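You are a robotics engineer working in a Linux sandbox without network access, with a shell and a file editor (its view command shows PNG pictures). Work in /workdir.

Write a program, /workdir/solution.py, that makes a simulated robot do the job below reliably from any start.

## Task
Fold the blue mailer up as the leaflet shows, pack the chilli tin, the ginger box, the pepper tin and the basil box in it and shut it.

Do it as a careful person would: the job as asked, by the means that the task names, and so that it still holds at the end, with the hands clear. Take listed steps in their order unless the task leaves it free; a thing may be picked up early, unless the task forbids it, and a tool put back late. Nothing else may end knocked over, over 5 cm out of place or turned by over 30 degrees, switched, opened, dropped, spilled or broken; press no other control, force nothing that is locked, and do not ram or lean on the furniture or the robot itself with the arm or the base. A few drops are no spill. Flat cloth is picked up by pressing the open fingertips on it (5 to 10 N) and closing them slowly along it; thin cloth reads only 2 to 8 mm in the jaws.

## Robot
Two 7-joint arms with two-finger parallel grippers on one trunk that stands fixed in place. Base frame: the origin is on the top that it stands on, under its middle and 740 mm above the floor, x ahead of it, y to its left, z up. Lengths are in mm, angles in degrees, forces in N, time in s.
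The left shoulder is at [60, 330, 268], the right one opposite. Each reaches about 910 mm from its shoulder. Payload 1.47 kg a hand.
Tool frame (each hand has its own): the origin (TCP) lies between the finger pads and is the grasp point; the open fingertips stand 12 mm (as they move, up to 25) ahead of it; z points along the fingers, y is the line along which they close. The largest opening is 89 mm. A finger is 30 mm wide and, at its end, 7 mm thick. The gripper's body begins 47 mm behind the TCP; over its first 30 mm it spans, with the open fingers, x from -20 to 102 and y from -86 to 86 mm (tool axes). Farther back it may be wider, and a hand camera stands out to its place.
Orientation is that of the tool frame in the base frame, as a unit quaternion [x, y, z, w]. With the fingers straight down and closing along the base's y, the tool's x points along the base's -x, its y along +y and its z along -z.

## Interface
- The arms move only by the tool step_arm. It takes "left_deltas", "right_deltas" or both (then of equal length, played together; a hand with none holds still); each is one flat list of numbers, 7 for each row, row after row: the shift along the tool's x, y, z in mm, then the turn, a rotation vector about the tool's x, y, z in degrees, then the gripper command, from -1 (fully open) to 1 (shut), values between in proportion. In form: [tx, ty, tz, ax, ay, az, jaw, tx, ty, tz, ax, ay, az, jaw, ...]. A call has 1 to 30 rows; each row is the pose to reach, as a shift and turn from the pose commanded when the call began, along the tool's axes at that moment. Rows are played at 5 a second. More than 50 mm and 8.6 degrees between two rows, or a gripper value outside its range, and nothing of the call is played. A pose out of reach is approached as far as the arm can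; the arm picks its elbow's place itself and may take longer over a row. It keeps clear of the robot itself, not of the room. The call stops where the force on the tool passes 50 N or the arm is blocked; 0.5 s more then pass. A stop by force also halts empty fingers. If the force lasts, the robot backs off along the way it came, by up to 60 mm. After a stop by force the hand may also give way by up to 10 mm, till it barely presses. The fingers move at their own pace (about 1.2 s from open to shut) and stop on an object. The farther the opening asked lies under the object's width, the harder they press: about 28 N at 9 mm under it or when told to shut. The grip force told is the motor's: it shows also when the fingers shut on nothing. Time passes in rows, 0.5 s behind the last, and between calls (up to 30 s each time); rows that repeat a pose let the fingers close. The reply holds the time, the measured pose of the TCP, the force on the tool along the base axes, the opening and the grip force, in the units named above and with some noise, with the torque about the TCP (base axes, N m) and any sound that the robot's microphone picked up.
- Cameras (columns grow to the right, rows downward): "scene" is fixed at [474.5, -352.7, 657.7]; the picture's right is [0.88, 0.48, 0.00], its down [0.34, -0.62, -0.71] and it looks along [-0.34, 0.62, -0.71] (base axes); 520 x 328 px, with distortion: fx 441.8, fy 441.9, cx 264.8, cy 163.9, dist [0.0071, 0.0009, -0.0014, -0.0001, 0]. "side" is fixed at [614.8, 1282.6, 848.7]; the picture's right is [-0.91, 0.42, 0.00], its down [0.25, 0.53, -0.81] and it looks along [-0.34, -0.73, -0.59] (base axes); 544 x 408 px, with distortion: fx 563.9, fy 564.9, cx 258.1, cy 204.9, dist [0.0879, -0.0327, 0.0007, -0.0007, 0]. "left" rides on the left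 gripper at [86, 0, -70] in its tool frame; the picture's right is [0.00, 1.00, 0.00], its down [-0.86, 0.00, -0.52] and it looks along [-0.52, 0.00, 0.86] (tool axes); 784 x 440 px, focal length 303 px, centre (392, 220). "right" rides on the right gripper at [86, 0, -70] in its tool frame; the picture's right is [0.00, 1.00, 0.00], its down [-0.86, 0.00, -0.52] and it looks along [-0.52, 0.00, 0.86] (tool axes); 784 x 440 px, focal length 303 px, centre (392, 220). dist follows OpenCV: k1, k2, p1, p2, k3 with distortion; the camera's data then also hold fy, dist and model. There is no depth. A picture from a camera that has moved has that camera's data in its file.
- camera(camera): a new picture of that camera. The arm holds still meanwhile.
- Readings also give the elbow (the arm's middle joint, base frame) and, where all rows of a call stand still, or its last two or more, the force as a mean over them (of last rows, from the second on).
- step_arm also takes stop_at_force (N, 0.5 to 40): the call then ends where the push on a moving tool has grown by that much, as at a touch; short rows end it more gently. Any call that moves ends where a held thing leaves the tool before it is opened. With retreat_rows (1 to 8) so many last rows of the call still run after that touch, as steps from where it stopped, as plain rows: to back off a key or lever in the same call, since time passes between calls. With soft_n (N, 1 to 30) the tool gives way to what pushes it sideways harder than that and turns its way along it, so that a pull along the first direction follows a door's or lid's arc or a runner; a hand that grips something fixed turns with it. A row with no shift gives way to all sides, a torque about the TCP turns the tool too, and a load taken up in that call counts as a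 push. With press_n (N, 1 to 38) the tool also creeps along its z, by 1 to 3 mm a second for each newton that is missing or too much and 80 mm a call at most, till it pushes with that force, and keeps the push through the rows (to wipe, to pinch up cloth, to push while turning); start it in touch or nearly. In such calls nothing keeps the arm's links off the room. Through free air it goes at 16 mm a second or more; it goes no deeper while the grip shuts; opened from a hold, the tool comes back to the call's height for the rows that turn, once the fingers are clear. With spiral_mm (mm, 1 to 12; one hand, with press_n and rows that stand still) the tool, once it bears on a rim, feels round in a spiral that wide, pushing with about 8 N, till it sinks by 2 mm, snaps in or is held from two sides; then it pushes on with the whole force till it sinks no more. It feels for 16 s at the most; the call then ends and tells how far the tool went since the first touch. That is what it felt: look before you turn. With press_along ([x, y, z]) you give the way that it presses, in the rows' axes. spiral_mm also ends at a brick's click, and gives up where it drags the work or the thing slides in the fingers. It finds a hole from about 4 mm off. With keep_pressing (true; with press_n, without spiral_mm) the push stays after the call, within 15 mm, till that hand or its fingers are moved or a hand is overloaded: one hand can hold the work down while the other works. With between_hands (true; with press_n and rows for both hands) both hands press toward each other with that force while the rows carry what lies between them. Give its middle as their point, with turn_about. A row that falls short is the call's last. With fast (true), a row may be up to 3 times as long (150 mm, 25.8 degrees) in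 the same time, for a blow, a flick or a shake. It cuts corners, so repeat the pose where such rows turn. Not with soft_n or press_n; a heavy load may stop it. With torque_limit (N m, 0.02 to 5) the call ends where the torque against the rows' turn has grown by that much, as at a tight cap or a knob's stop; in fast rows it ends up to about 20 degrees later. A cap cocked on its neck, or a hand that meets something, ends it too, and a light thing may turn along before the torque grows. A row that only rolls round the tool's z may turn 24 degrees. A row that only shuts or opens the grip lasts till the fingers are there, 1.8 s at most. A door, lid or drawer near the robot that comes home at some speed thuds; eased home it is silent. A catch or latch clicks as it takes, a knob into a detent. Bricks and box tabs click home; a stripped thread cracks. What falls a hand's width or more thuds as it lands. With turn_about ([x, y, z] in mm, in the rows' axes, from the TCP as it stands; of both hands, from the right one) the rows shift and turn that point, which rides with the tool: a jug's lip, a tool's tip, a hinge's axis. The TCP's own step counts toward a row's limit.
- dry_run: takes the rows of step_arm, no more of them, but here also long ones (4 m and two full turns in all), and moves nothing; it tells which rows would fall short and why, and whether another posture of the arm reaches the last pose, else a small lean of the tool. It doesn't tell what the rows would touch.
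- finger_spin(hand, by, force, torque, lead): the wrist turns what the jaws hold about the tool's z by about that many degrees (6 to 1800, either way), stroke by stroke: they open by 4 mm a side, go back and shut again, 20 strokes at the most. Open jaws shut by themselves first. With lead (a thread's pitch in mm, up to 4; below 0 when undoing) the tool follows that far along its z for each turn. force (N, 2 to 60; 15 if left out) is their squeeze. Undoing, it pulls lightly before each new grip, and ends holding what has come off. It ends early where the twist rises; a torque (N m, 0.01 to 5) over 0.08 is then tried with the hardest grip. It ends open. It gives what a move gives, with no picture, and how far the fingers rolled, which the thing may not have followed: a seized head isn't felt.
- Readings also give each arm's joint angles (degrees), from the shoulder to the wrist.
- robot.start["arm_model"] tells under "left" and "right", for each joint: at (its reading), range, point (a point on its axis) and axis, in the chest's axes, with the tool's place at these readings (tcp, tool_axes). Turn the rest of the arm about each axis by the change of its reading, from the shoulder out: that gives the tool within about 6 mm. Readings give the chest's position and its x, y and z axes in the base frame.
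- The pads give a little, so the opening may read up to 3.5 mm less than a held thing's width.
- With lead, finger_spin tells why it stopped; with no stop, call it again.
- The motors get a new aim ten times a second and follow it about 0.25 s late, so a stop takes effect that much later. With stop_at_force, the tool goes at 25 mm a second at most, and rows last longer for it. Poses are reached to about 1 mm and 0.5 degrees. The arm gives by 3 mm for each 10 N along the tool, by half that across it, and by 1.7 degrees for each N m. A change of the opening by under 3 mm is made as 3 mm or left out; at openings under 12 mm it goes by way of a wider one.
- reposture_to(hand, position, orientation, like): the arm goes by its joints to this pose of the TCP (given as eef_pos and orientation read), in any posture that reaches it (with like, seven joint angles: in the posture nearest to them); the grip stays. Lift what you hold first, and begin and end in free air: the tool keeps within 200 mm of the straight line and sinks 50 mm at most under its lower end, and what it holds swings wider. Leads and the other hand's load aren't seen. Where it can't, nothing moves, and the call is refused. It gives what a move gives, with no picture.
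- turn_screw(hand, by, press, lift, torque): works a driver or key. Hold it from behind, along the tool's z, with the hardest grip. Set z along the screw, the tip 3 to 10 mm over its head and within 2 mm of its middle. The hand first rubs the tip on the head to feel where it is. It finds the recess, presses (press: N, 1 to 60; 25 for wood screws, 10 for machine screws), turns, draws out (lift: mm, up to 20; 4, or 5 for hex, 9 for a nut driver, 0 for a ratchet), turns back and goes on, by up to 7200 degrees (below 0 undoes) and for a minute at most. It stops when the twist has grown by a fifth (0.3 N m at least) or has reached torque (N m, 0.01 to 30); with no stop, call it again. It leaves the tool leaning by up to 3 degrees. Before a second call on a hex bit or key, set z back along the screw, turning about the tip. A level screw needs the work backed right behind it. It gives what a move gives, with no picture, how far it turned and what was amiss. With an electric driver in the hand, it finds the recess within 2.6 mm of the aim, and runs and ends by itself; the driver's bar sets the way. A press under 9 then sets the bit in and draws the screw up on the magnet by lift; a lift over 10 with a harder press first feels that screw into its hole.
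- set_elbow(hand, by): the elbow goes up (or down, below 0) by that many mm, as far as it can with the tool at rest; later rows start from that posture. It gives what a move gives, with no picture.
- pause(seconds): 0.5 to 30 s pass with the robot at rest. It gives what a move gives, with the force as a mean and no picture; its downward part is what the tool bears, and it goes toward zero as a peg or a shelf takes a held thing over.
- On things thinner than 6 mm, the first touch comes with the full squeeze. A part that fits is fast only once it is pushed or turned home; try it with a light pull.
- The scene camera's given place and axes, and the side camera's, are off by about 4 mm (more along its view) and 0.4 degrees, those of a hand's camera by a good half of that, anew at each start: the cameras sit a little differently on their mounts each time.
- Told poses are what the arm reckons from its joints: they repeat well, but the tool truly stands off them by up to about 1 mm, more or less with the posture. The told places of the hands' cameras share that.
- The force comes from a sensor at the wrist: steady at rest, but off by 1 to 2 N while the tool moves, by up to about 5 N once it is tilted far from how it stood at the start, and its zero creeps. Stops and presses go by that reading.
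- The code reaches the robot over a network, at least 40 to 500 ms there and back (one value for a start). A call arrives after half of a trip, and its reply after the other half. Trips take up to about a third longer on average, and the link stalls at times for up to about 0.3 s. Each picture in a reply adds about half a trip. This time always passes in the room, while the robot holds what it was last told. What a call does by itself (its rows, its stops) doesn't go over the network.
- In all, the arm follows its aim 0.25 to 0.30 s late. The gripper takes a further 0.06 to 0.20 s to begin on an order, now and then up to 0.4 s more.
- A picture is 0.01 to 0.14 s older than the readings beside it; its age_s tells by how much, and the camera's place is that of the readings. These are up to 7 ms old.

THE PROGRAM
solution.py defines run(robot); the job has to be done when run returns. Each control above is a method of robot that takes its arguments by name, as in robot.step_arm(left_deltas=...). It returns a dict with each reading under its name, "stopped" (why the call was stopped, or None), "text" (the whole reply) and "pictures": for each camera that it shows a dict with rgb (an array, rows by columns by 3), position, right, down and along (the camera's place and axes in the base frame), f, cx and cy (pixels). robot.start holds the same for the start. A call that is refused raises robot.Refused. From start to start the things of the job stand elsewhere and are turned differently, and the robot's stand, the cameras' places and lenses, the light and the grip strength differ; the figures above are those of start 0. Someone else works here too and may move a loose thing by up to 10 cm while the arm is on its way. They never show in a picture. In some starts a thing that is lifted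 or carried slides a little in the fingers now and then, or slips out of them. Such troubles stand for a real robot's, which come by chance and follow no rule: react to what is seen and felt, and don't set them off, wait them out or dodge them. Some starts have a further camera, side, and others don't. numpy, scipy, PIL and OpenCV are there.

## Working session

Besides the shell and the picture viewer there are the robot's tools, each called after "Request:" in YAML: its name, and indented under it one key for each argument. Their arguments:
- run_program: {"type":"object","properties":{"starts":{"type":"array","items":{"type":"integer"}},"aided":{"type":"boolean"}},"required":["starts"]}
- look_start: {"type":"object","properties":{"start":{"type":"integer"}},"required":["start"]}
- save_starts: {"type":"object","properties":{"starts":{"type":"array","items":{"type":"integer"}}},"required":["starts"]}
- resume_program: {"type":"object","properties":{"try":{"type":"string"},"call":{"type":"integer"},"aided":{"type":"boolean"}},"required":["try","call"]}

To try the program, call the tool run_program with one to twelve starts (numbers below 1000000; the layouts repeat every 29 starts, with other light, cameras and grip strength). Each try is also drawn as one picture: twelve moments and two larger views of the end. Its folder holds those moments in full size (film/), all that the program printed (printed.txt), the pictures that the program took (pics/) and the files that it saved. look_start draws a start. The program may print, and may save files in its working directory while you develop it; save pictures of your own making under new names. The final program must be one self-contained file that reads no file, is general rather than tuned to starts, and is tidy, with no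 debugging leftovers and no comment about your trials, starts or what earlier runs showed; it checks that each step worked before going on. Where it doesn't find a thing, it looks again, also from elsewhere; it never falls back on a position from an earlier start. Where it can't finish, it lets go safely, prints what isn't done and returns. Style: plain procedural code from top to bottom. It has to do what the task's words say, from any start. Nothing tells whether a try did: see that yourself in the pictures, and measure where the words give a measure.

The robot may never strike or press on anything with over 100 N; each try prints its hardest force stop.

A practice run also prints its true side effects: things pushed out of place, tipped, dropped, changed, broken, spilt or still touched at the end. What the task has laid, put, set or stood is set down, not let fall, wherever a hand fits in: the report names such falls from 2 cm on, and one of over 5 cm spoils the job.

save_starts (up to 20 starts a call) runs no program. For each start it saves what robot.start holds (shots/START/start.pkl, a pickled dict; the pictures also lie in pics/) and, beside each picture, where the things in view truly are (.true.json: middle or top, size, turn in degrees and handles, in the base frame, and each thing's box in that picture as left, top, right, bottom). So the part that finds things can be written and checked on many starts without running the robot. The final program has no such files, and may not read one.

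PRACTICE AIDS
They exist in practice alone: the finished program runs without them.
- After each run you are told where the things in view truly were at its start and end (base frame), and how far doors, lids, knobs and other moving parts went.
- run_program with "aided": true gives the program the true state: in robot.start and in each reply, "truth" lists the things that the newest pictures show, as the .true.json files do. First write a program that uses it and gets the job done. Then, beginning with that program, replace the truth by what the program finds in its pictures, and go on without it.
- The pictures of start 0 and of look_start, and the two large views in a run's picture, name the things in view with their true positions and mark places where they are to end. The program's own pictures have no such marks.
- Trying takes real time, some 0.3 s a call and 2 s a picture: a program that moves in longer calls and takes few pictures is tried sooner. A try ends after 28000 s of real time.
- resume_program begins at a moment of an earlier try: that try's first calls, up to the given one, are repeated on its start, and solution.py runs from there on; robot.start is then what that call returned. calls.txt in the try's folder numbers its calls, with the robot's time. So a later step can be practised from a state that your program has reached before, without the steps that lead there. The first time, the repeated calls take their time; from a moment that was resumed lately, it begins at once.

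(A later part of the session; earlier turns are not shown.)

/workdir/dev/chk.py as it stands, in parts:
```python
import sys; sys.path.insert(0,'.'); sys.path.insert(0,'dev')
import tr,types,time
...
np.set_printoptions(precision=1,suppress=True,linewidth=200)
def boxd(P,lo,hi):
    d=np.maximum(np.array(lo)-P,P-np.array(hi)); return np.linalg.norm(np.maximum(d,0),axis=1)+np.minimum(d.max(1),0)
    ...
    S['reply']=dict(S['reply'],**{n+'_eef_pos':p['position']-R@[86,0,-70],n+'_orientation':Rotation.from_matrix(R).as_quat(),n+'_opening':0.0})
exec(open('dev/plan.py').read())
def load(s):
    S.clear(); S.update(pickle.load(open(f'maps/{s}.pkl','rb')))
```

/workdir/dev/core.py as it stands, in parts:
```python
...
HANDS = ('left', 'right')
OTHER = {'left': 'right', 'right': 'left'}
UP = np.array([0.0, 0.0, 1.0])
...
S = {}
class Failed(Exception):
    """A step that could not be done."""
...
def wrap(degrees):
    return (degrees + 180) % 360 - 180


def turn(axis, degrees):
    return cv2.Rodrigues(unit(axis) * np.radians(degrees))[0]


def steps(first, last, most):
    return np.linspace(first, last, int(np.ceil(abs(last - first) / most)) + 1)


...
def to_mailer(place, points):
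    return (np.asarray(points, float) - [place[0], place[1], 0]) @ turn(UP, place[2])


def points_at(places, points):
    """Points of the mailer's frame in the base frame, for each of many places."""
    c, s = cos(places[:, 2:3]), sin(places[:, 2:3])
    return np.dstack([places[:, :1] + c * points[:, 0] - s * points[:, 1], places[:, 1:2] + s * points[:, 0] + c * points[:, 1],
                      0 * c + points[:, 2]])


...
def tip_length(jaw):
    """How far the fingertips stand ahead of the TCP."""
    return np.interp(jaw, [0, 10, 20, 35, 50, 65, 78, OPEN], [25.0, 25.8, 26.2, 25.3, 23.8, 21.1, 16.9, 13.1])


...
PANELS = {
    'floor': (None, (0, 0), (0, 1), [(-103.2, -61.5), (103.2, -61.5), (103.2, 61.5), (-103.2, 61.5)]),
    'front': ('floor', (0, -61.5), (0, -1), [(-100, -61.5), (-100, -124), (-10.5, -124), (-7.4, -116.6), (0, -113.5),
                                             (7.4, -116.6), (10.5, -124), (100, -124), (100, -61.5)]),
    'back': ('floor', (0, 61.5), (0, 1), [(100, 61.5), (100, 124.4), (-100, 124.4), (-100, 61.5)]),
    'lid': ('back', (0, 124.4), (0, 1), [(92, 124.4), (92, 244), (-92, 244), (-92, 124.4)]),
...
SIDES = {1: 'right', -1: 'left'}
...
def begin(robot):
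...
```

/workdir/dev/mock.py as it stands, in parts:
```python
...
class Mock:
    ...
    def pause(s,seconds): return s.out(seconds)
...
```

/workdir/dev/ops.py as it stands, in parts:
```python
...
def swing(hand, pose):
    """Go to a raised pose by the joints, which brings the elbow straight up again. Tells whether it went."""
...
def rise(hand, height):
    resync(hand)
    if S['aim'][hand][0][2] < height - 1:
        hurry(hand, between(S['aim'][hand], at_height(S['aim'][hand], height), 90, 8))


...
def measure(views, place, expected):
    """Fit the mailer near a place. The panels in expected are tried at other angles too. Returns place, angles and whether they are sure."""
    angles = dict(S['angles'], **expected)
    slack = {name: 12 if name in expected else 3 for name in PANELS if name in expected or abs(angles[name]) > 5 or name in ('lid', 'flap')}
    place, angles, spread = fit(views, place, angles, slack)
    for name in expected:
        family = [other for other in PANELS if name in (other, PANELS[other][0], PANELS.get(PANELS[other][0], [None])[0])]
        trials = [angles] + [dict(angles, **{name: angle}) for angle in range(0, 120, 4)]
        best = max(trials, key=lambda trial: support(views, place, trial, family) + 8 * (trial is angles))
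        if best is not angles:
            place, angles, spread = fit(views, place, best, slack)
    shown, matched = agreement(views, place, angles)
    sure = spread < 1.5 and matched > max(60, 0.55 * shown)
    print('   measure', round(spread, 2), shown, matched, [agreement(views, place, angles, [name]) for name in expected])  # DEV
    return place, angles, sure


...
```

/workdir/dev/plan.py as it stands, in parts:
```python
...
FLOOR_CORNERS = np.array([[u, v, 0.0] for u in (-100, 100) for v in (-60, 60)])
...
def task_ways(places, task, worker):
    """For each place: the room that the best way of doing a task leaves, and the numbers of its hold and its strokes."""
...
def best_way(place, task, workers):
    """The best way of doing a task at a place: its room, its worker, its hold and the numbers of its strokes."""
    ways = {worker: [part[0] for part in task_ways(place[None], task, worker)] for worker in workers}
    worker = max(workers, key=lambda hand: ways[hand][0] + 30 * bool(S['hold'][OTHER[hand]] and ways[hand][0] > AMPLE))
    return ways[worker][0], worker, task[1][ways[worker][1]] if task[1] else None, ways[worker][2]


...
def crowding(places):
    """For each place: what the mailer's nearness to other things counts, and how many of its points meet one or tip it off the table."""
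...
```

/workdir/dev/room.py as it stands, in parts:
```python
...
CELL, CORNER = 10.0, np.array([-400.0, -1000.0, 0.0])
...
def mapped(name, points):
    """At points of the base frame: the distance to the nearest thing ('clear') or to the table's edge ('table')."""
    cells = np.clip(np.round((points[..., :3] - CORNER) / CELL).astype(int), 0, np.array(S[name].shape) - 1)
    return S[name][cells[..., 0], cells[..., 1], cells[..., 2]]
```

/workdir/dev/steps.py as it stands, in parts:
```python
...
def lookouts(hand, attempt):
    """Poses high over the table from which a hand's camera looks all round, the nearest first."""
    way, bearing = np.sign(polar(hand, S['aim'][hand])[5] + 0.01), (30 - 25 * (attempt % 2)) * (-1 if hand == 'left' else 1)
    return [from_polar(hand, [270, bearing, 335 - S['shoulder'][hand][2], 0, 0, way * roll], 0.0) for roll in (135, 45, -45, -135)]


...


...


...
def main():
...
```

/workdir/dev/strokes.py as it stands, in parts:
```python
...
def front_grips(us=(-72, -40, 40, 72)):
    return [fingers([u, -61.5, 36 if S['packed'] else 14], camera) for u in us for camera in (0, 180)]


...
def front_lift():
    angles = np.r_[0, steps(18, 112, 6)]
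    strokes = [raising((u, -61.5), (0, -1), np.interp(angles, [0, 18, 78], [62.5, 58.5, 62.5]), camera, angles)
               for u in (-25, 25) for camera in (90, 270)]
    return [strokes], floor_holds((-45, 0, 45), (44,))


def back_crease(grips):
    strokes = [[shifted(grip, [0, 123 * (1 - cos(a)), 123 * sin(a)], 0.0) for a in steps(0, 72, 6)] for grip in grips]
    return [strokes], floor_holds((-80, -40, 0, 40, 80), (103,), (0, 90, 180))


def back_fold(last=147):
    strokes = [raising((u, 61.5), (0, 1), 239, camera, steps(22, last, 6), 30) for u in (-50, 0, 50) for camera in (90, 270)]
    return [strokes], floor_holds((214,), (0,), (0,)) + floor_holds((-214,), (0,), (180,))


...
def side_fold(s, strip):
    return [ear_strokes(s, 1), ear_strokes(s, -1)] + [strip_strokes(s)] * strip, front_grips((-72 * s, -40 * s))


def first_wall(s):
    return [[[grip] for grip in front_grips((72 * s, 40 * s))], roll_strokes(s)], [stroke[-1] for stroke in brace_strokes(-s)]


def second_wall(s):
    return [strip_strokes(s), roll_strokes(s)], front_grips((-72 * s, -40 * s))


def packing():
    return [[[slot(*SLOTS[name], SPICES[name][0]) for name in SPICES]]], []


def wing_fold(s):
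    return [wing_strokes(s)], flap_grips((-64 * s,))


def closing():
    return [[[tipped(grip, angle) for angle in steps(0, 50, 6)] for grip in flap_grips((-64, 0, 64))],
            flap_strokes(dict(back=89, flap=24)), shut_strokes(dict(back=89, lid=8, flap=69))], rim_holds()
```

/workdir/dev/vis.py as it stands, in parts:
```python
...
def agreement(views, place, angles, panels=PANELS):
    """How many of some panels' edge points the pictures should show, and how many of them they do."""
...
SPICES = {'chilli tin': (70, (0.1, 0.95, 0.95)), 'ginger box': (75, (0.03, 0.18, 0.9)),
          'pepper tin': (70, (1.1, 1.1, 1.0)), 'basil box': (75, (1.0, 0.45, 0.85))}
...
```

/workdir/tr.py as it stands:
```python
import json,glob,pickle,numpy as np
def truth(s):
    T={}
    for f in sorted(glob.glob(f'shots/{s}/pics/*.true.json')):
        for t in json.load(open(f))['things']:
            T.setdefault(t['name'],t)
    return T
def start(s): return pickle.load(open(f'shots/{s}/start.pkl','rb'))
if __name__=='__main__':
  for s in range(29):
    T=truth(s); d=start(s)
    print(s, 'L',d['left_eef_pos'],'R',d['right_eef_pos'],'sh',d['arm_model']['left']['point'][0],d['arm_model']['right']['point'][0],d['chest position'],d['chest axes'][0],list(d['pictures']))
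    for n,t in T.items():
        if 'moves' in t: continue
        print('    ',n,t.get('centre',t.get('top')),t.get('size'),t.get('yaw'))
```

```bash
    task = first_wall(s)
    hand, hold, (k, _) = prepare(task)
    pinch_front(hand, task[0][0][k][0])
    stroke = min(brace_strokes(-s), key=lambda stroke: distance(stroke[-1], hold))
    reach(OTHER[hand], stroke[0])
    see()
    follow(OTHER[hand], stroke, 3, 3)
    for newtons in (10, 22):
        follow(OTHER[hand], [aimed(OTHER[hand])] * 6, press_n=newtons, press_along=(-hold[1][2]).tolist())
    S['hold'][OTHER[hand]] = 'press'
    see({'back': 90})
    require(S['angles']['back'] > 84, 'the back wall has not come upright')
    let_go(hand)
    see({'front': 88})
    require(S['angles']['front'] > 80, 'the front wall has not stayed upright')
    roll_in(hand, s)
    let_go(*HANDS)
    see({'front': 89, 'back': 89})
    require(min(S['angles']['front'], S['angles']['back']) > 81, 'the %s wall does not hold' % SIDES[s])


def roll_second_wall(attempt, s):
    hand, hold, _ = prepare(second_wall(s))
    pinch_front(OTHER[hand], hold)
    roll_in(hand, s)
    see({SIDES[s] + ' outer': 90})
    require(S['angles'][SIDES[s] + ' outer'] > 82, 'the %s wall does not hold' % SIDES[s])


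def table_spots(middle, radius):
    spots = middle * [1, 1, 0] + np.mgrid[-radius:radius:7, -radius:radius:7, 0:1].reshape(3, -1).T
    return spots[mapped('table', spots) > -10]


def spice_grips(name):
    """The two ways of gripping a spice where it was last seen."""
    place = S['spices'][name]
    bottom = 4 * (mapped('clear', place[:3] * [1, 1, 0]) < 0)
    return [shifted(placed(place[:3] + half * UP, spice_grip(SPICES[name][0])), bottom * UP) for half in (0, 180)]


def pick_room(hand, grip):
    return min(arm_room(hand, *shifted(grip, 60 * UP, OPEN))[1], 20)


def pick(hand, name, roll):
    """Take a spice, by the grip that needs the least turn of the wrist to come to a given roll."""
    length = SPICES[name][0]
    for _ in range(3):
        grip = max(spice_grips(name), key=lambda grip: pick_room(hand, grip) - abs(polar(hand, grip)[5] - roll) / 20)
        if distance(S['aim'][hand], shifted(grip, 45 * UP)) < 15:
            break
        travel(hand, shifted(grip, 45 * UP, OPEN))
        set_jaw(hand, OPEN)
        place, clarity = find_spice(pictures([hand]), name, table_spots(grip[0], 130)[:, :2], S['spices'].pop(name)[3])
        audit_spice(name, place, clarity)  # DEV
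        require(clarity > CLEARLY, 'the %s is not where it was' % name)
        S['spices'][name] = place
    resync(hand)
    move(hand, [shifted(grip, 22 * UP, OPEN)] * 2)
    require(not move(hand, [shifted(grip, 0, OPEN)], 6, stop_at_force=6), 'the fingers met the ' + name)
    move(hand, [shifted(grip, 0, length - 14)] * 3)
    S['hold'][hand] = 'spice'
    del S['spices'][name]
    hurry(hand, between(S['aim'][hand], shifted(grip, 30 * UP, length - 14), 10, 8))
    require(abs(measured(hand)[2] - length) < 5, 'the %s is not in the fingers' % name)


def pack(attempt, name):
    length = SPICES[name][0]
    if name not in S['spices']:
        place, clarity = find_spice(look_round(attempt), name, table_spots(np.zeros(3), 1000)[:, :2], 24)
        require(clarity > CLEARLY, 'the %s is not in sight' % name)
        S['spices'][name] = place
    rooms = {hand: max(pick_room(hand, grip) for grip in spice_grips(name)) for hand in HANDS}
    print('   pick rooms', rooms)  # DEV
    hand = prepare(packing(), wing_fold(1), wing_fold(-1), closing(), workers=[hand for hand in HANDS if rooms[hand] > max(rooms.values()) - 5])[0]
    let_go(*HANDS)
    grip = shifted(slot(*SLOTS[name], length), 0, length - 14)
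    pick(hand, name, polar(hand, placed(S['place'], grip))[5])
    reach(hand, shifted(grip, 75 * UP))
    require(abs(measured(hand)[2] - length) < 5, 'the %s has left the fingers' % name)
    follow(hand, [shifted(grip, 30 * UP)], 20)
    follow(hand, [shifted(grip, -UP)], 5, stop_at_force=5)
    require(aimed(hand)[0][2] < grip[0][2] + 10, 'the %s does not go down to the floor' % name)
    S['hold'][hand] = None
    follow(hand, [shifted(aimed(hand), 0, length + 4)] * 2)
    follow(hand, [shifted(aimed(hand), 16 * UP)])
    S['packed'].append(name)
    if SLOTS[name][0] > 0:
        stroke = nudge(SLOTS[name][1])
        follow(hand, [shifted(stroke[-1], 16 * UP)])
        set_jaw(hand, 0.0)
        follow(hand, [shifted(stroke[0], 16 * UP)] * 2 + stroke, 25)
    rise(hand, 150)
    place, clarity = find_spice(pictures([hand]), name, table_spots(to_world(S['place'], np.zeros(3)), 100)[:, :2], 25)
    audit_spice(name, place, clarity)  # DEV


def fold_wing(attempt, s):
    name = SIDES[s] + ' wing'
    hand, hold, (k,) = prepare(wing_fold(s), *[wing_fold(-s)] * int(S['angles'][SIDES[-s] + ' wing'] < 45), closing())
    let_go(hand)
    pinch_flap(OTHER[hand], hold)
    fold_over(hand, wing_strokes(s, 152 + 3 * min(attempt, 2))[k], 3)
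    see({name: 81})
    require(S['angles'][name] > 72, 'the %s has not stayed in' % name)


def hold_rim():
    """Pin the mailer down by a side wall for the work on its lid. Returns the other hand and the numbers of its strokes."""
    if 'press' not in S['hold'].values():
        hand, hold, choice = prepare(closing())
        let_go(*HANDS)
        press_down(OTHER[hand], hold, 20)
        for _ in range(2):
            move(OTHER[hand], [shifted(S['aim'][OTHER[hand]], force(OTHER[hand]) * [0.45, 0.45, 0])] * 2)
        see()
        S['closing'] = hand, choice
    return S['closing']


def tip_flap(attempt):
    hand, (k, _, _) = hold_rim()
    pinch_flap(hand, closing()[0][0][k][0])
    grip = aimed(hand)
    follow(hand, [tipped(grip, angle) for angle in steps(0, 50, 6)], 20, 6.5)
    dwell(1.5)
    follow(hand, [tipped(grip, angle) for angle in steps(50, 26, 7)], 20, 8)
    let_go(hand)
    see({'flap': 24})
    require(S['angles']['flap'] > 14, 'the flap has stayed straight')


def fold_flap(attempt):
    hand, (_, k, _) = hold_rim()
    stroke = flap_strokes(S['angles'], 126 + 4 * min(attempt, 2))[k]
    reach(hand, shifted(stroke[0], 20 * UP))
    follow(hand, stroke)
    dwell(1.5)
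    follow(hand, stroke[:4:-1] + [shifted(stroke[4], 30 * UP)], 12)
    see({'lid': 8, 'flap': 69})
    require(S['angles']['flap'] > 55, 'the flap has not stayed down')


def shut_lid(attempt):
    hand, (_, _, k) = hold_rim()
    stroke = shut_strokes(S['angles'])[k]
    camera = heading(stroke[0][1][:, 0])
    if S['angles']['lid'] < 72:
        reach(hand, shifted(stroke[0], 20 * UP))
        follow(hand, stroke)
        rise(hand, 150)
        S['angles'].update({'flap': 95, 'left wing': 89, 'right wing': 89})
        see({'lid': 84})
        require(S['angles']['lid'] >= 72, 'the flap has not gone in')
    reach(hand, fingers([0, -42, 110], camera))
    follow(hand, [fingers([0, -42, 58], camera)], 5, stop_at_force=9)
    dwell(3)
    rise(hand, 150)
    let_go(*HANDS)
    for hand in HANDS:
        watch(hand, mailer_balls())
    S['angles']['flap'] = 90
    see({'lid': 90})
    require(S['angles']['back'] + S['angles']['lid'] > 176, 'the lid has not stayed shut')


def recover():
    """After a mishap: let go, lift the hands clear and see how the mailer stands."""
    for hand in HANDS:
        if S['hold'][hand] == 'spice':
            S['hold'][hand] = None
        if 'place' in S:
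            let_go(hand)
        rise(hand, 170)


def do(step, *details):
    """Do a step, in a few attempts if need be."""
    for attempt in range(3):
        try:
            note(step.__name__, attempt, details)  # DEV
            if attempt and step is not survey:
                see({name: angle for name, angle in S['angles'].items() if name != 'floor'})
            return step(attempt, *details)
        except (Failed, S['robot'].Refused) as trouble:
            print('%s: %s' % (step.__name__.replace('_', ' '), trouble))
            recover()
    raise Failed(step.__name__.replace('_', ' '))


def main():
    do(survey)
    do(raise_front)
    do(crease_back)
    do(raise_back)
    s = max(SIDES, key=lambda s: best_way(S['place'], side_fold(s, True), HANDS)[0])
    do(fold_ears, s, True)
    do(raise_strip, s, ([strip_strokes(s)], side_fold(s, True)[1]))
    do(fold_ears, -s, False)
    do(roll_first_wall, s)
    do(raise_strip, -s, second_wall(-s))
    do(roll_second_wall, -s)
    for name in SPICES:
        do(pack, name)
    for s in SIDES:
        do(fold_wing, s)
    do(tip_flap)
    do(fold_flap)
    do(shut_lid)
EOF
sed -i "s/^          'pepper tin': (70, (1.1, 1.1, 1.0)).*/&\nCLEARLY = 0.33/" dev/vis.py; grep '^##' runs/033_start89/log.txt | sed -E 's/ (rfe|rbe|lfe|lbe|ro|lo)=[0-9]+//g' | cut -c1-150 | tail -18
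```

```text
## 9 t=605 wing ([334.0, -54.0, 2.0], -90.0, 0) back=90 rw=80 rt=87 ri=92 lw=82 lt=81 li=98
## 15 t=614 rimhold ([334.0, -55.0, 2.0], -90.0, 0) front=89 back=90 rw=80 rt=87 lw=82 lt=81 li=98
## 19 t=619 tilted ([336.0, -54.0, 2.0], -89.0, 0) front=90 back=88 lid=2 flap=48 rw=80 lw=82 lt=81 li=98
## 24 t=624 flap ([336.0, -54.0, 2.0], -89.0, 0) front=90 back=90 flap=24 rw=80 lw=82 lt=81 li=98
## 30 t=632 down ([336.0, -54.0, 2.0], -89.0, 0) front=90 back=90 lid=2 flap=36 rw=80 rt=87 lw=82 lt=81 li=98
## 33 t=635 down ([336.0, -54.0, 2.0], -89.0, 0) front=90 back=90 lid=2 flap=73 rw=80 rt=87 lw=82 lt=81 li=98
## 36 t=638 down ([336.0, -54.0, 2.0], -89.0, 0) front=90 back=90 flap=122 rw=80 rt=87 lw=82 lt=81 li=98
## 40 t=645 flap ([336.0, -54.0, 2.0], -89.0, 0) front=90 back=90 flap=69 rw=80 rt=87 lw=82 lt=81 li=98
## 44 t=652 shut ([336.0, -54.0, 2.0], -89.0, 0) front=90 back=90 flap=104 rw=80 rt=87 lw=82 lt=81 li=98
## 47 t=655 shut ([336.0, -54.0, 2.0], -89.0, 0) front=90 back=91 lid=20 flap=106 rw=80 rt=87 lw=82 lt=81 li=98
## 50 t=658 shut ([336.0, -54.0, 2.0], -89.0, 0) front=90 back=91 lid=41 flap=108 rw=88 rt=89 lw=88 lt=84 li=95
## 53 t=660 shut ([336.0, -54.0, 2.0], -89.0, 0) front=90 back=91 lid=53 flap=109 rw=88 rt=89 lw=88 lt=84 li=95
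## 56 t=662 shut ([336.0, -54.0, 2.0], -89.0, 0) front=90 back=91 lid=61 flap=109 rw=88 rt=89 ri=90 lw=88 lt=84 li=95
## 59 t=664 shut ([336.0, -54.0, 2.0], -89.0, 0) front=89 back=91 lid=84 flap=95 rw=89 rt=89 ri=90 lw=89 lt=84 li=95
## 62 t=666 up ([336.0, -54.0, 2.0], -89.0, 0) front=89 back=91 lid=84 flap=95 rw=89 rt=89 ri=90 lw=89 lt=84 li=95
## 66 t=672 pressed ([336.0, -54.0, 2.0], -89.0, 0) front=89 back=91 lid=92 flap=88 rw=89 rt=89 ri=90 lw=89 lt=84 li=95
## 70 t=678 up ([336.0, -54.0, 2.0], -89.0, 0) front=89 back=91 lid=91 flap=88 rw=89 rt=89 ri=90 lw=89 lt=84 li=95
## 79 t=698 end ([336.0, -54.0, 2.0], -89.0, 0) front=89 back=91 lid=91 flap=88 rw=89 rt=89 ri=90 lw=89 lt=84 li=95
```

```bash
cd /workdir && sed -i "s/see({'lid': 8, 'flap': 69})/see({'lid': 0, 'flap': 69})/" dev/steps.py && sed -i "s/lid=8, flap=69/lid=0, flap=69/" dev/strokes.py && cp dev/dbg.py dev/dbg_old.py && cat > dev/dbg.py <<'EOF'


# ---------------------------------------------------------------- dev only
import contextlib, traceback, pickle, time, base64, zlib, copy, sys
np.set_printoptions(precision=1, suppress=True, linewidth=220, legacy='1.25')
TN = {'front wall': 'front', 'back wall': 'back', 'lid': 'lid', 'tuck flap': 'flap'}
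for _d in ('left', 'right'):
    TN.update({_d + ' front ear': _d + ' front ear', _d + ' back ear': _d + ' back ear', _d + ' lid wing': _d + ' wing',
               _d + ' outer wall': _d + ' outer', _d + ' wall top': _d + ' top', _d + ' inner wall': _d + ' inner'})
DBG = {'T': {}, 'v': 1, 'n': 0, 'pics': [], 'sees': [], 'notes': [], 'help': HELP, 'spices': []}
def short(n): return ''.join(w[0] for w in n.split()) if ' ' in n else n
def small(): return copy.deepcopy({k: v for k, v in S.items() if k not in ('robot', 'reply', 'clear', 'table', 'wood', 'heights')})
class Spy:
    def __init__(self, robot): self.r = robot; self.start = robot.start; self.Refused = robot.Refused
    def __getattr__(self, name):
        def call(**kw):
            DBG['n'] += 1
            r = getattr(self.r, name)(**kw)
            if name == 'camera':
                t = r.get('truth') or []
                if isinstance(t, dict): t = t.get('things', [])
                for a in t: DBG['T'][a['name']] = a
                DBG['pics'].append((kw['camera'], {k: v for k, v in r['pictures'][kw['camera']].items() if k != 'rgb'}, {k: v for k, v in S['reply'].items() if k[:4] in ('left', 'righ')}, DBG['n']))
                return r
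            DBG['T'] = {}
            snd = [l for l in r.get('text', '').splitlines() if any(w in l for w in ('sound', 'heard', 'click', 'thud'))]
            loud = snd or (r['stopped'] and 'as was asked' not in r['stopped'] and 'held thing' not in r['stopped'])
            f = sys._getframe(1); who = []
            while f and f.f_code.co_name not in ('do', 'run'): who.insert(0, f.f_code.co_name); f = f.f_back
            for h in HANDS:
                if h + '_deltas' in kw or kw.get('hand') == h:
                    R = Rotation.from_quat(r[h + '_orientation']).as_matrix(); pl = S.get('place', (0, 0, 0)); Y = turn(UP, pl[2])
                    line = ' '.join(map(str, (f"  #{DBG['n']} t={r['time_s']:.0f} {h[0]} {'>'.join(w for w in who[1:] if w not in ('move','follow','hurry'))} tip", to_mailer(pl, r[h + '_eef_pos'] + R[:, 2] * tip_length(r[h + '_opening'])), 'F', np.array(r[h + '_contact_force']) @ Y,
                          'oF', np.array(r[OTHER[h] + '_contact_force']) @ Y, 'op', r[h + '_opening'], (r['stopped'] or '').split(';')[0].replace('the force on the tool changed by as much as was asked', 'force'), snd or '')))
                    print(line, np.int32(r[h + '_joint angles']), file=DBG['f'])
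                    if loud: print(line)
            return r
        return call
def audit(views, expected, place, angles, sure):
    T = DBG['T']; m = T.get('blue mailer'); A = {TN[n[12:]]: t['now'] for n, t in T.items() if 'now' in t}
    DBG['sees'].append(dict(pics=list(range(len(DBG['pics']) - len(views), len(DBG['pics']))), S=small(), expected=expected, truth=T, n=DBG['n'], step=DBG['step'], got=(place, angles, sure)))
    err = np.r_[place[:2] - m['centre'][:2], wrap(place[2] - m['yaw'])] if m else np.zeros(3)
    bad = abs(err).max() > 4.5 or any(abs(angles[n] - A.get(n, angles[n])) > 7 for n in expected if 'top' not in n and 'inner' not in n)
    print(f"## {DBG['n']} see{len(DBG['sees'])-1} t={S['reply']['time_s']:.0f}", place, err if m else '', *DBG.get('q', ()), '' if sure else 'UNSURE', 'BAD' if bad else '', m and m['tilt'] > 1 and f"tilt {m['tilt']}" or '',
          ' '.join(f'{short(n)}={angles[n]:.0f}' + (f'/{A[n]:.0f}' if n in A else '') for n in PANELS if n in expected or abs(A.get(n, angles[n]) - angles[n]) >= (15 if 'top' in n or 'inner' in n else 5)))
    if DBG['help'] and m and (bad or not sure):
        return place - err, dict(dict(S['angles'], **expected), **A), True
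    return place, angles, sure
def audit_spice(name, place, clarity):
    t = DBG['T'].get(name); DBG['spices'].append((len(DBG['pics']) - 1, name, place, t))
    print(f"## {DBG['n']} pic{len(DBG['pics'])-1}", name, place, round(clarity, 2), t and (np.r_[place[:2] - t['centre'][:2], wrap(2 * (place[2] - t['yaw'])) / 2], t['centre'][2], t['tilt']) or '', 'in box', to_mailer(S['place'], place[:3] * [1, 1, 0])[:2], round(wrap(2 * (place[2] - S['place'][2])) / 2))
def note(step, attempt, details):
    DBG['step'] = step; DBG['notes'].append((DBG['n'], step, attempt, small(), DBG['k']))
    print(f"== {DBG['n']} t={S['reply']['time_s']:.0f} cpu={time.process_time():.0f}", step, attempt or '', *[d for d in details if not isinstance(d, tuple)])
def keep_survey(views):
    DBG['map'] = {k: np.int16(S[k]) for k in ('heights', 'table')}; DBG['wood'] = S['wood']
    audit(views[-10:], {}, S['place'], S['angles'], True); print('  ', {n[:3]: p[:2].astype(int).tolist() for n, p in S['spices'].items()})
def restore(state):
    S.update(state); S['clear'] = CELL * (distance_transform_edt(S['heights'][..., None] <= np.arange(0, 600, CELL)) - 1)
plain_do = do
def do(step, *details):
    DBG['k'] = DBG.get('k', -1) + 1
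    if DBG['k'] >= STOP: raise Failed('stop here')
    if DBG['k'] >= DBG.get('skip', 0): plain_do(step, *details)
def run(robot):
    with open('log.txt', 'w') as f, open('moves.txt', 'w') as DBG['f'], contextlib.redirect_stdout(f):
        try:
            spy = Spy(robot)
            if STATE:
                DBG['n'], DBG['skip'], state = pickle.loads(zlib.decompress(base64.b64decode(STATE)))
                restore(state); S.update(robot=spy); S['reply'] = spy.pause(seconds=0.5); DBG['map'] = {k: S[k] for k in ('heights', 'table')}
            else: begin(spy)
            main()
        except Failed as e: print('FAILED', e)
        except Exception: traceback.print_exc(file=f)
        print('end', DBG['n'], S['reply']['time_s'], round(time.process_time()))
    pickle.dump({k: v for k, v in DBG.items() if k != 'f'}, open('dbg.pkl', 'wb'))
EOF
python - <<'EOF'
s=open('/workdir/dev/ops.py').read()
s=s.replace("print('   measure', round(spread, 2), shown, matched, [agreement(views, place, angles, [name]) for name in expected])  # DEV","DBG['q'] = ['s%.1f %d/%d' % (spread, matched, shown)] + ['%d/%d' % agreement(views, place, angles, [name])[::-1] for name in expected if len(expected) < 5]  # DEV")
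open('/workdir/dev/ops.py','w').write(s)
s=open('/workdir/dev/steps.py').read()
s=s.replace("    s = max(SIDES, key=lambda s: best_way(S['place'], side_fold(s, True), HANDS)[0])\n","    s = S.setdefault('first side', max(SIDES, key=lambda s: best_way(S['place'], side_fold(s, True), HANDS)[0]))\n")
open('/workdir/dev/steps.py','w').write(s)
s=open('/workdir/dev/chk.py').read()
s=s.replace("exec(open('dev/core.py').read()+open('dev/vis.py').read()+open('dev/room.py').read()+open('dev/ops.py').read())","import build; build.write('/tmp/sol.py'); exec(compile(open('/tmp/sol.py').read(),'/tmp/sol.py','exec'))").replace("exec(open('dev/plan.py').read())\n","").replace("np.set_printoptions(precision=1,suppress=True,linewidth=200)\n","")
s=s.replace("    S.clear(); S.update(pickle.load(open(f'maps/{s}.pkl','rb')))","    S.clear(); S.update(spices={},packed=[]); S.update(pickle.load(open(f'maps/{s}.pkl','rb')))").replace("'/tmp/sol.py'","f'/tmp/sol{os.getpid()%50}.py'").replace("import tr,types,time","import tr,types,time,os")
open('/workdir/dev/chk.py','w').write(s)
EOF
cat > build.py <<'EOF'
"""build.py [help] [stop=K] [from=RUN:CALL]: writes the development solution.py"""
import sys,pickle,zlib,base64,glob
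PARTS='core vis room strokes plan ops steps'.split()
def write(path,helped=False,stop=99,state=''):
    open(path,'w').write(''.join(open(f'/workdir/dev/{p}.py').read() for p in PARTS)+f'\nHELP, STOP, STATE = {helped}, {stop}, {state!r}\n'+open('/workdir/dev/dbg.py').read())
if __name__=='__main__':
    a=dict((x.split('=')+[1])[:2] for x in sys.argv[1:]); state=''
    if 'from' in a:
        r,n=a['from'].split(':'); D=pickle.load(open(f'runs/{r}/dbg.pkl','rb')); n,step,att,st,k=[x for x in D['notes'] if x[0]==int(n)][0]
        state=base64.b64encode(zlib.compress(pickle.dumps((n,k,dict(st,**D['map']))))).decode(); print('resume at',step,k)
    write('solution.py','help' in a,int(a.get('stop',99)),state)
EOF
cat > dev/dry.py <<'EOF'
"""The whole job on a kinematic stand-in, with a saved map."""
exec(open('dev/chk.py').read())
from mock import Mock
def fake_survey(attempt):
    for h in HANDS: rise(h,335); swing(h,lookouts(h,0)[-1])
fake_survey.__name__='survey'; survey=fake_survey
def see(expected={},**k): S['angles']=dict(S['angles'],**expected); DBG['see']=DBG.get('see',0)+1
def pictures(names): return []
def require(c,t):
    if not c and any(w in str(t) for w in ('room','way','reach')): raise Failed(t)
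def find_spice(v,name,spots,top): t=T[name]; return np.array([*t['centre'][:2],t['yaw'],26]),1
def audit_spice(*a): pass
for s in sys.argv[1:]:
    if '_' in s:
        D=pickle.load(open(f'runs/{s}/dbg.pkl','rb')); s=int(s.split('start')[1])%29; st=dict(D['map'],place=D['notes'][1][3]['place'])
    else: s=int(s); st={k:v for k,v in pickle.load(open(f'maps/{s}.pkl','rb')).items() if k in('place','table','heights')}
    print('########',s); T=tr.truth(s); DBG['f']=open('/tmp/moves.txt','w'); DBG['see']=DBG['n']=0; DBG['k']=-1
    begin(Spy(Mock(s))); restore(st); S['spices']={n:find_spice(0,n,0,0)[0] for n in SPICES}
    try: main()
    except Failed as e: print('FAILED',e)
    print('end',DBG['n'],DBG['see'],round(S['reply']['time_s']))
EOF
export OMP_NUM_THREADS=1 OPENBLAS_NUM_THREADS=1; (timeout 500 python dev/dry.py 0 > /tmp/o1 2>&1 &  timeout 500 python dev/dry.py 11 > /tmp/o2 2>&1; wait); cat /tmp/o1 /tmp/o2 | cut -c1-200
```

```text
######## 0
== 0 t=0 cpu=1 survey 
== 4 t=6 cpu=1 raise_front 
   way 13851 13774 112 60 3 [172.5  70.6 376.4] 13
   way 13801 57 167 67 3 [143.3  37.6 355.9] 25
   way 13952 50 100 0 1 [154.7  70.5  13.1] 36
   plan -1 right (array([45., 44., 28.]), 0) [1]
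   route left 11 [519.6 232.2 220. ] [378.6 536.9 220. ] [274.2 280.2  80. ] [188.5 123.6  80. ]
   route right 29 [343.5 194.2 170. ] [505.8  65.6 170. ] [ 243.8 -127.    80. ] [163.2 -76.4  80. ]
== 36 t=76 cpu=37 crease_back 
   way 12705 11679 41 38 10 [ 294.7 -109.5  363.1] 44
   plan 30 right (array([-80., 103.,  28.]), 0) [6]
== 52 t=110 cpu=44 raise_back 
   plan 22 right (array([-214.,    0.,   28.]), 180) [4]
== 66 t=138 cpu=44 fold_ears  -1 True
   way 10315 9745 33 27 11 [314.7 -49.5 623.1] 51
   route right 38 [334.6  76.8 210. ] [385.  151.4 210. ] [ 519.6 -232.4  345. ] [ 431.6 -251.1  345. ]
   route left -1 [  81.  -121.1  230. ] [233.9 -86.7 230. ] [ 399.7 -113.3  230. ] [ 227.6 -202.8  230. ]
   plan 19 left (array([ 72. , -61.5,  39. ]), 0) [0 2 1]
== 102 t=217 cpu=51 raise_strip  -1
   plan 25 left (array([ 72. , -61.5,  39. ]), 0) [1]
== 114 t=245 cpu=51 fold_ears  1 False
   way 11116 10409 10 4 4 [334.7  10.5 633.1] 54
   plan 17 right (array([-72. , -61.5,  39. ]), 180) [0 2]
   route right -8 [ 454.3 -183.2  170. ] [ 250.9 -144.4  170. ]
== 134 t=293 cpu=55 roll_first_wall  -1
   plan 19 left (array([102. ,   3.1,  79.5]), 0) [0 0]
   rim 1.0 58.0
== 164 t=347 cpu=55 raise_strip  1
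   plan 14 right (array([-72. , -61.5,  39. ]), 180) [0 0]
== 182 t=384 cpu=55 roll_second_wall  1
   plan 14 right (array([-72. , -61.5,  39. ]), 180) [0 0]
   rim 1.0 58.0
== 195 t=409 cpu=55 pack  chilli tin
   pick rooms {'left': 20, 'right': -246.34935642798405}
   plan 30 left None [0]
   route left 5 [351.  601.1 295. ] [285.1 539.8 295. ] [298.9  54.7 295. ] [357.9 -13.2 295. ]
== 220 t=450 cpu=56 pack  ginger box
   pick rooms {'left': 14.231056256176608, 'right': -220.05275645314669}
   plan 30 left None [0]
== 236 t=475 cpu=57 pack  pepper tin
   pick rooms {'left': 20, 'right': -200.36414384502666}
   plan 30 left None [0]
   route left 2 [192.  581.1 345. ] [269.9 520.8 345. ] [169.  -78.2 345. ] [302.  -16.3 345. ]
== 256 t=509 cpu=57 pack  basil box
   pick rooms {'left': 14.231056256176608, 'right': -187.2025186013259}
   plan 30 left None [0]
   route left -12 [306.   5. 345.] [111.7 571.1 345. ]
== 272 t=535 cpu=59 fold_wing  1
   plan 23 right (array([-64.,  64., 218.]), 180) [1]
== 282 t=557 cpu=59 fold_wing  -1
   plan 20 left (array([ 64.,  64., 218.]), 0) [1]
   route left 0 [395.1  77.9 283. ] [461.1 207.8 283. ] [528.8 297.1 220. ] [489.3 138.7 220. ]
== 293 t=583 cpu=59 tip_flap 
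   plan 14 left (array([119. , -22. ,  86.3]), 0) [0 0 1]
   route left -2 [424.1 184.9 156. ] [451.7 318.2 156. ] [462.3 208.3 280. ] [396.4  78.  280. ]
== 312 t=613 cpu=60 fold_flap 
== 316 t=626 cpu=60 shut_lid 
   route left 8 [292.7   8.3 150. ] [168.7 -52.  150. ] [125.9 -44.3 220. ] [249.9   0.8 220. ]
end 330 53 657
######## 11
== 0 t=0 cpu=1 survey 
== 3 t=5 cpu=1 raise_front 
   way 1790 235 432 35 2 [  71.9 -169.1  -46. ] 3
   way 1848 286 473 33 2 [  85.1 -182.9  297.1] 6
   route right 6 [ 367.3 -553.4  220. ] [ 222.1 -570.4  220. ] [187.4 -20.1  80. ] [77.5 94.8 80. ]
   way 1879 343 459 41 2 [  64.7 -165.9  -41. ] 8
   route right 6 [176.3  55.2 170. ] [150.2 -31.  170. ] [ 343.6 -390.3  220. ] [ 431.6 -409.   220. ]
   way 1838 336 365 0 1 [  67.  -161.4  -42.9] 11
   plan -23 left (array([-45.,  44.,  28.]), 0) [0]
raise front: the arms have no room at the mailer
== 34 t=65 cpu=11 raise_front 1
   way 1838 336 365 0 1 [  67.  -161.4  -42.9] 13
   plan -23 left (array([-45.,  44.,  28.]), 0) [0]
raise front: the arms have no room at the mailer
== 34 t=65 cpu=13 raise_front 2
   way 1838 336 365 0 1 [  67.  -161.4  -42.9] 15
   plan -23 left (array([-45.,  44.,  28.]), 0) [0]
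raise front: the arms have no room at the mailer
FAILED raise front
end 34 8 65
```

```bash
cd /workdir && cat > /tmp/c.py <<'EOF'
exec(open('dev/chk.py').read())
A0=dict.fromkeys(PANELS,0.); A1=dict(A0,front=90); A2=dict(A1,back=72)
A7=dict(A0,front=90,back=89,**{n+' '+k:a for n in HANDS for k,a in (('outer',90),('top',90),('inner',90),('front ear',90),('back ear',90))})
def tasks():
    T={'lift':(A0,front_lift()),'crease':(A1,back_crease(front_grips())),'fold':(dict(A1,back=30),back_fold())}
    for s in (1,-1):
        T[f'side{s}']=(A2,side_fold(s,True)); T[f'first{s}']=(A2,first_wall(s)); T[f'second{s}']=(A2,second_wall(s)); T[f'wing{s}']=(A7,wing_fold(s))
    T['shut']=(A7,closing()); T['pack']=(A7,packing())
    return T
for s in map(int,sys.argv[1:]):
    load(s); P=np.stack(np.mgrid[60:700:25,-500:501:25,-180:180:15],-1).reshape(-1,3).astype(float)
    P=P[mapped('table',points_at(P,FLOOR_CORNERS)).min(1)>0]; print('==',s,S['place'],{n[:3]:[round(max(pick_room(h,g) for g in spice_grips(n))) for h in HANDS] for n in SPICES if S['spices'].update({n:np.array([*tr.truth(s)[n]['centre'][:2],tr.truth(s)[n]['yaw'],26])}) is None})
    for n,(A,task) in tasks().items():
        S['angles']=A; toll,cl=crowding(P); Q=P[cl==0]; toll=toll[cl==0]; o=f'{n:8s}{len(Q):5d}'
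        for h in HANDS:
            r=np.hstack([task_ways(Q[k:k+16],task,h)[0] for k in range(0,len(Q),16)]); k=np.argmax(np.minimum(r,20)-3*toll); o+=f' | {h[0]} {r[k]:4.0f} {Q[k].astype(int)} t{toll[k]:.1f} n:{(r>8).sum():3d}'
        print(o)
EOF
export OMP_NUM_THREADS=1 OPENBLAS_NUM_THREADS=1; (python /tmp/c.py 11 > /tmp/o1 2>&1 &  python /tmp/c.py 20 > /tmp/o2 2>&1; wait); cat /tmp/o1 /tmp/o2
```

```text
== 11 [ 111.9 -209.1  -46. ] {'chi': [-154, -5], 'gin': [-137, -17], 'pep': [-127, 3], 'bas': [-126, 9]}
lift      814 | l   12 [160 -25 150] t3.4 n:  6 | r   17 [ 185 -100   90] t2.2 n:  5
crease    827 | l   22 [285 -75 120] t1.6 n: 27 | r   23 [285 -75 120] t1.6 n: 40
fold      405 | l   -6 [310 -75 120] t2.5 n:  0 | r   25 [ 435 -200 -180] t2.1 n: 21
side1     953 | l    4 [ 260 -200   90] t2.5 n:  0 | r    3 [ 285 -100  -45] t0.0 n:  0
first1    953 | l   30 [ 260 -125  120] t0.0 n: 40 | r   26 [ 285 -150  -30] t0.7 n: 22
second1   953 | l    6 [ 285 -100  135] t0.0 n:  0 | r    7 [ 285 -100  -45] t0.0 n:  0
wing1    3774 | l   21 [ 460 -200  165] t0.5 n: 49 | r   21 [ 285 -175  -30] t0.0 n:148
side-1    953 | l   -4 [ 360 -150  -30] t2.1 n:  0 | r    2 [260 -25 120] t1.5 n:  0
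first-1   953 | l   27 [ 260 -125  -60] t0.0 n: 28 | r   19 [ 260 -125  135] t0.2 n: 34
second-1  953 | l   13 [ 310 -100  -45] t0.2 n:  3 | r   25 [ 260 -150  150] t0.4 n: 29
wing-1   3774 | l   22 [ 260 -175  -60] t0.0 n: 63 | r   22 [210 -50 -30] t0.0 n: 58
shut     3774 | l   16 [185 -75 -30] t0.0 n: 44 | r   17 [ 385 -175  -30] t0.0 n: 79
pack     3774 | l   27 [ 135 -125   45] t0.0 n:1241 | r   21 [160 -75  75] t0.0 n:1095
== 20 [ 153.7 -122.4   12. ] {'chi': [9, 9], 'gin': [-13, -13], 'pep': [1, 1], 'bas': [17, 9]}
lift     1459 | l   22 [210 -25  90] t0.0 n:119 | r   22 [185 -50  60] t0.0 n: 66
crease   1033 | l   25 [ 185  -50 -120] t0.0 n:210 | r   24 [ 260 -100   15] t0.0 n:176
fold      559 | l   25 [460 100  15] t1.3 n: 24 | r   33 [ 235  -75 -105] t0.0 n: 40
side1     986 | l   -4 [ 210 -100   60] t0.9 n:  0 | r    4 [210  50 -60] t0.0 n:  0
first1    986 | l   21 [260 -50  90] t0.0 n: 20 | r   21 [310 -25 -15] t0.0 n: 43
second1   986 | l   15 [260 -75  90] t0.0 n:  9 | r    4 [260  75 -75] t0.0 n:  0
wing1    2875 | l   22 [ 210   50 -150] t0.0 n: 87 | r   25 [210 -50 -15] t0.0 n:180
side-1    986 | l   10 [ 210 -100 -165] t0.3 n:  1 | r    7 [260 100 120] t0.1 n:  0
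first-1   986 | l   20 [285 -75 -45] t0.0 n: 25 | r   22 [260  25 105] t0.0 n: 80
second-1  986 | l    7 [ 235 -100 -165] t0.0 n:  0 | r   24 [235  75 105] t0.0 n: 13
wing-1   2875 | l   25 [ 210   50 -165] t0.0 n:195 | r   22 [210 -50 -30] t0.0 n:100
shut     2875 | l   16 [185 -75 -30] t0.0 n:117 | r   16 [310   0 -30] t0.0 n:109
pack     2875 | l   27 [ 135 -125   45] t0.0 n:1019 | r   34 [135 100 120] t0.0 n:1085
```

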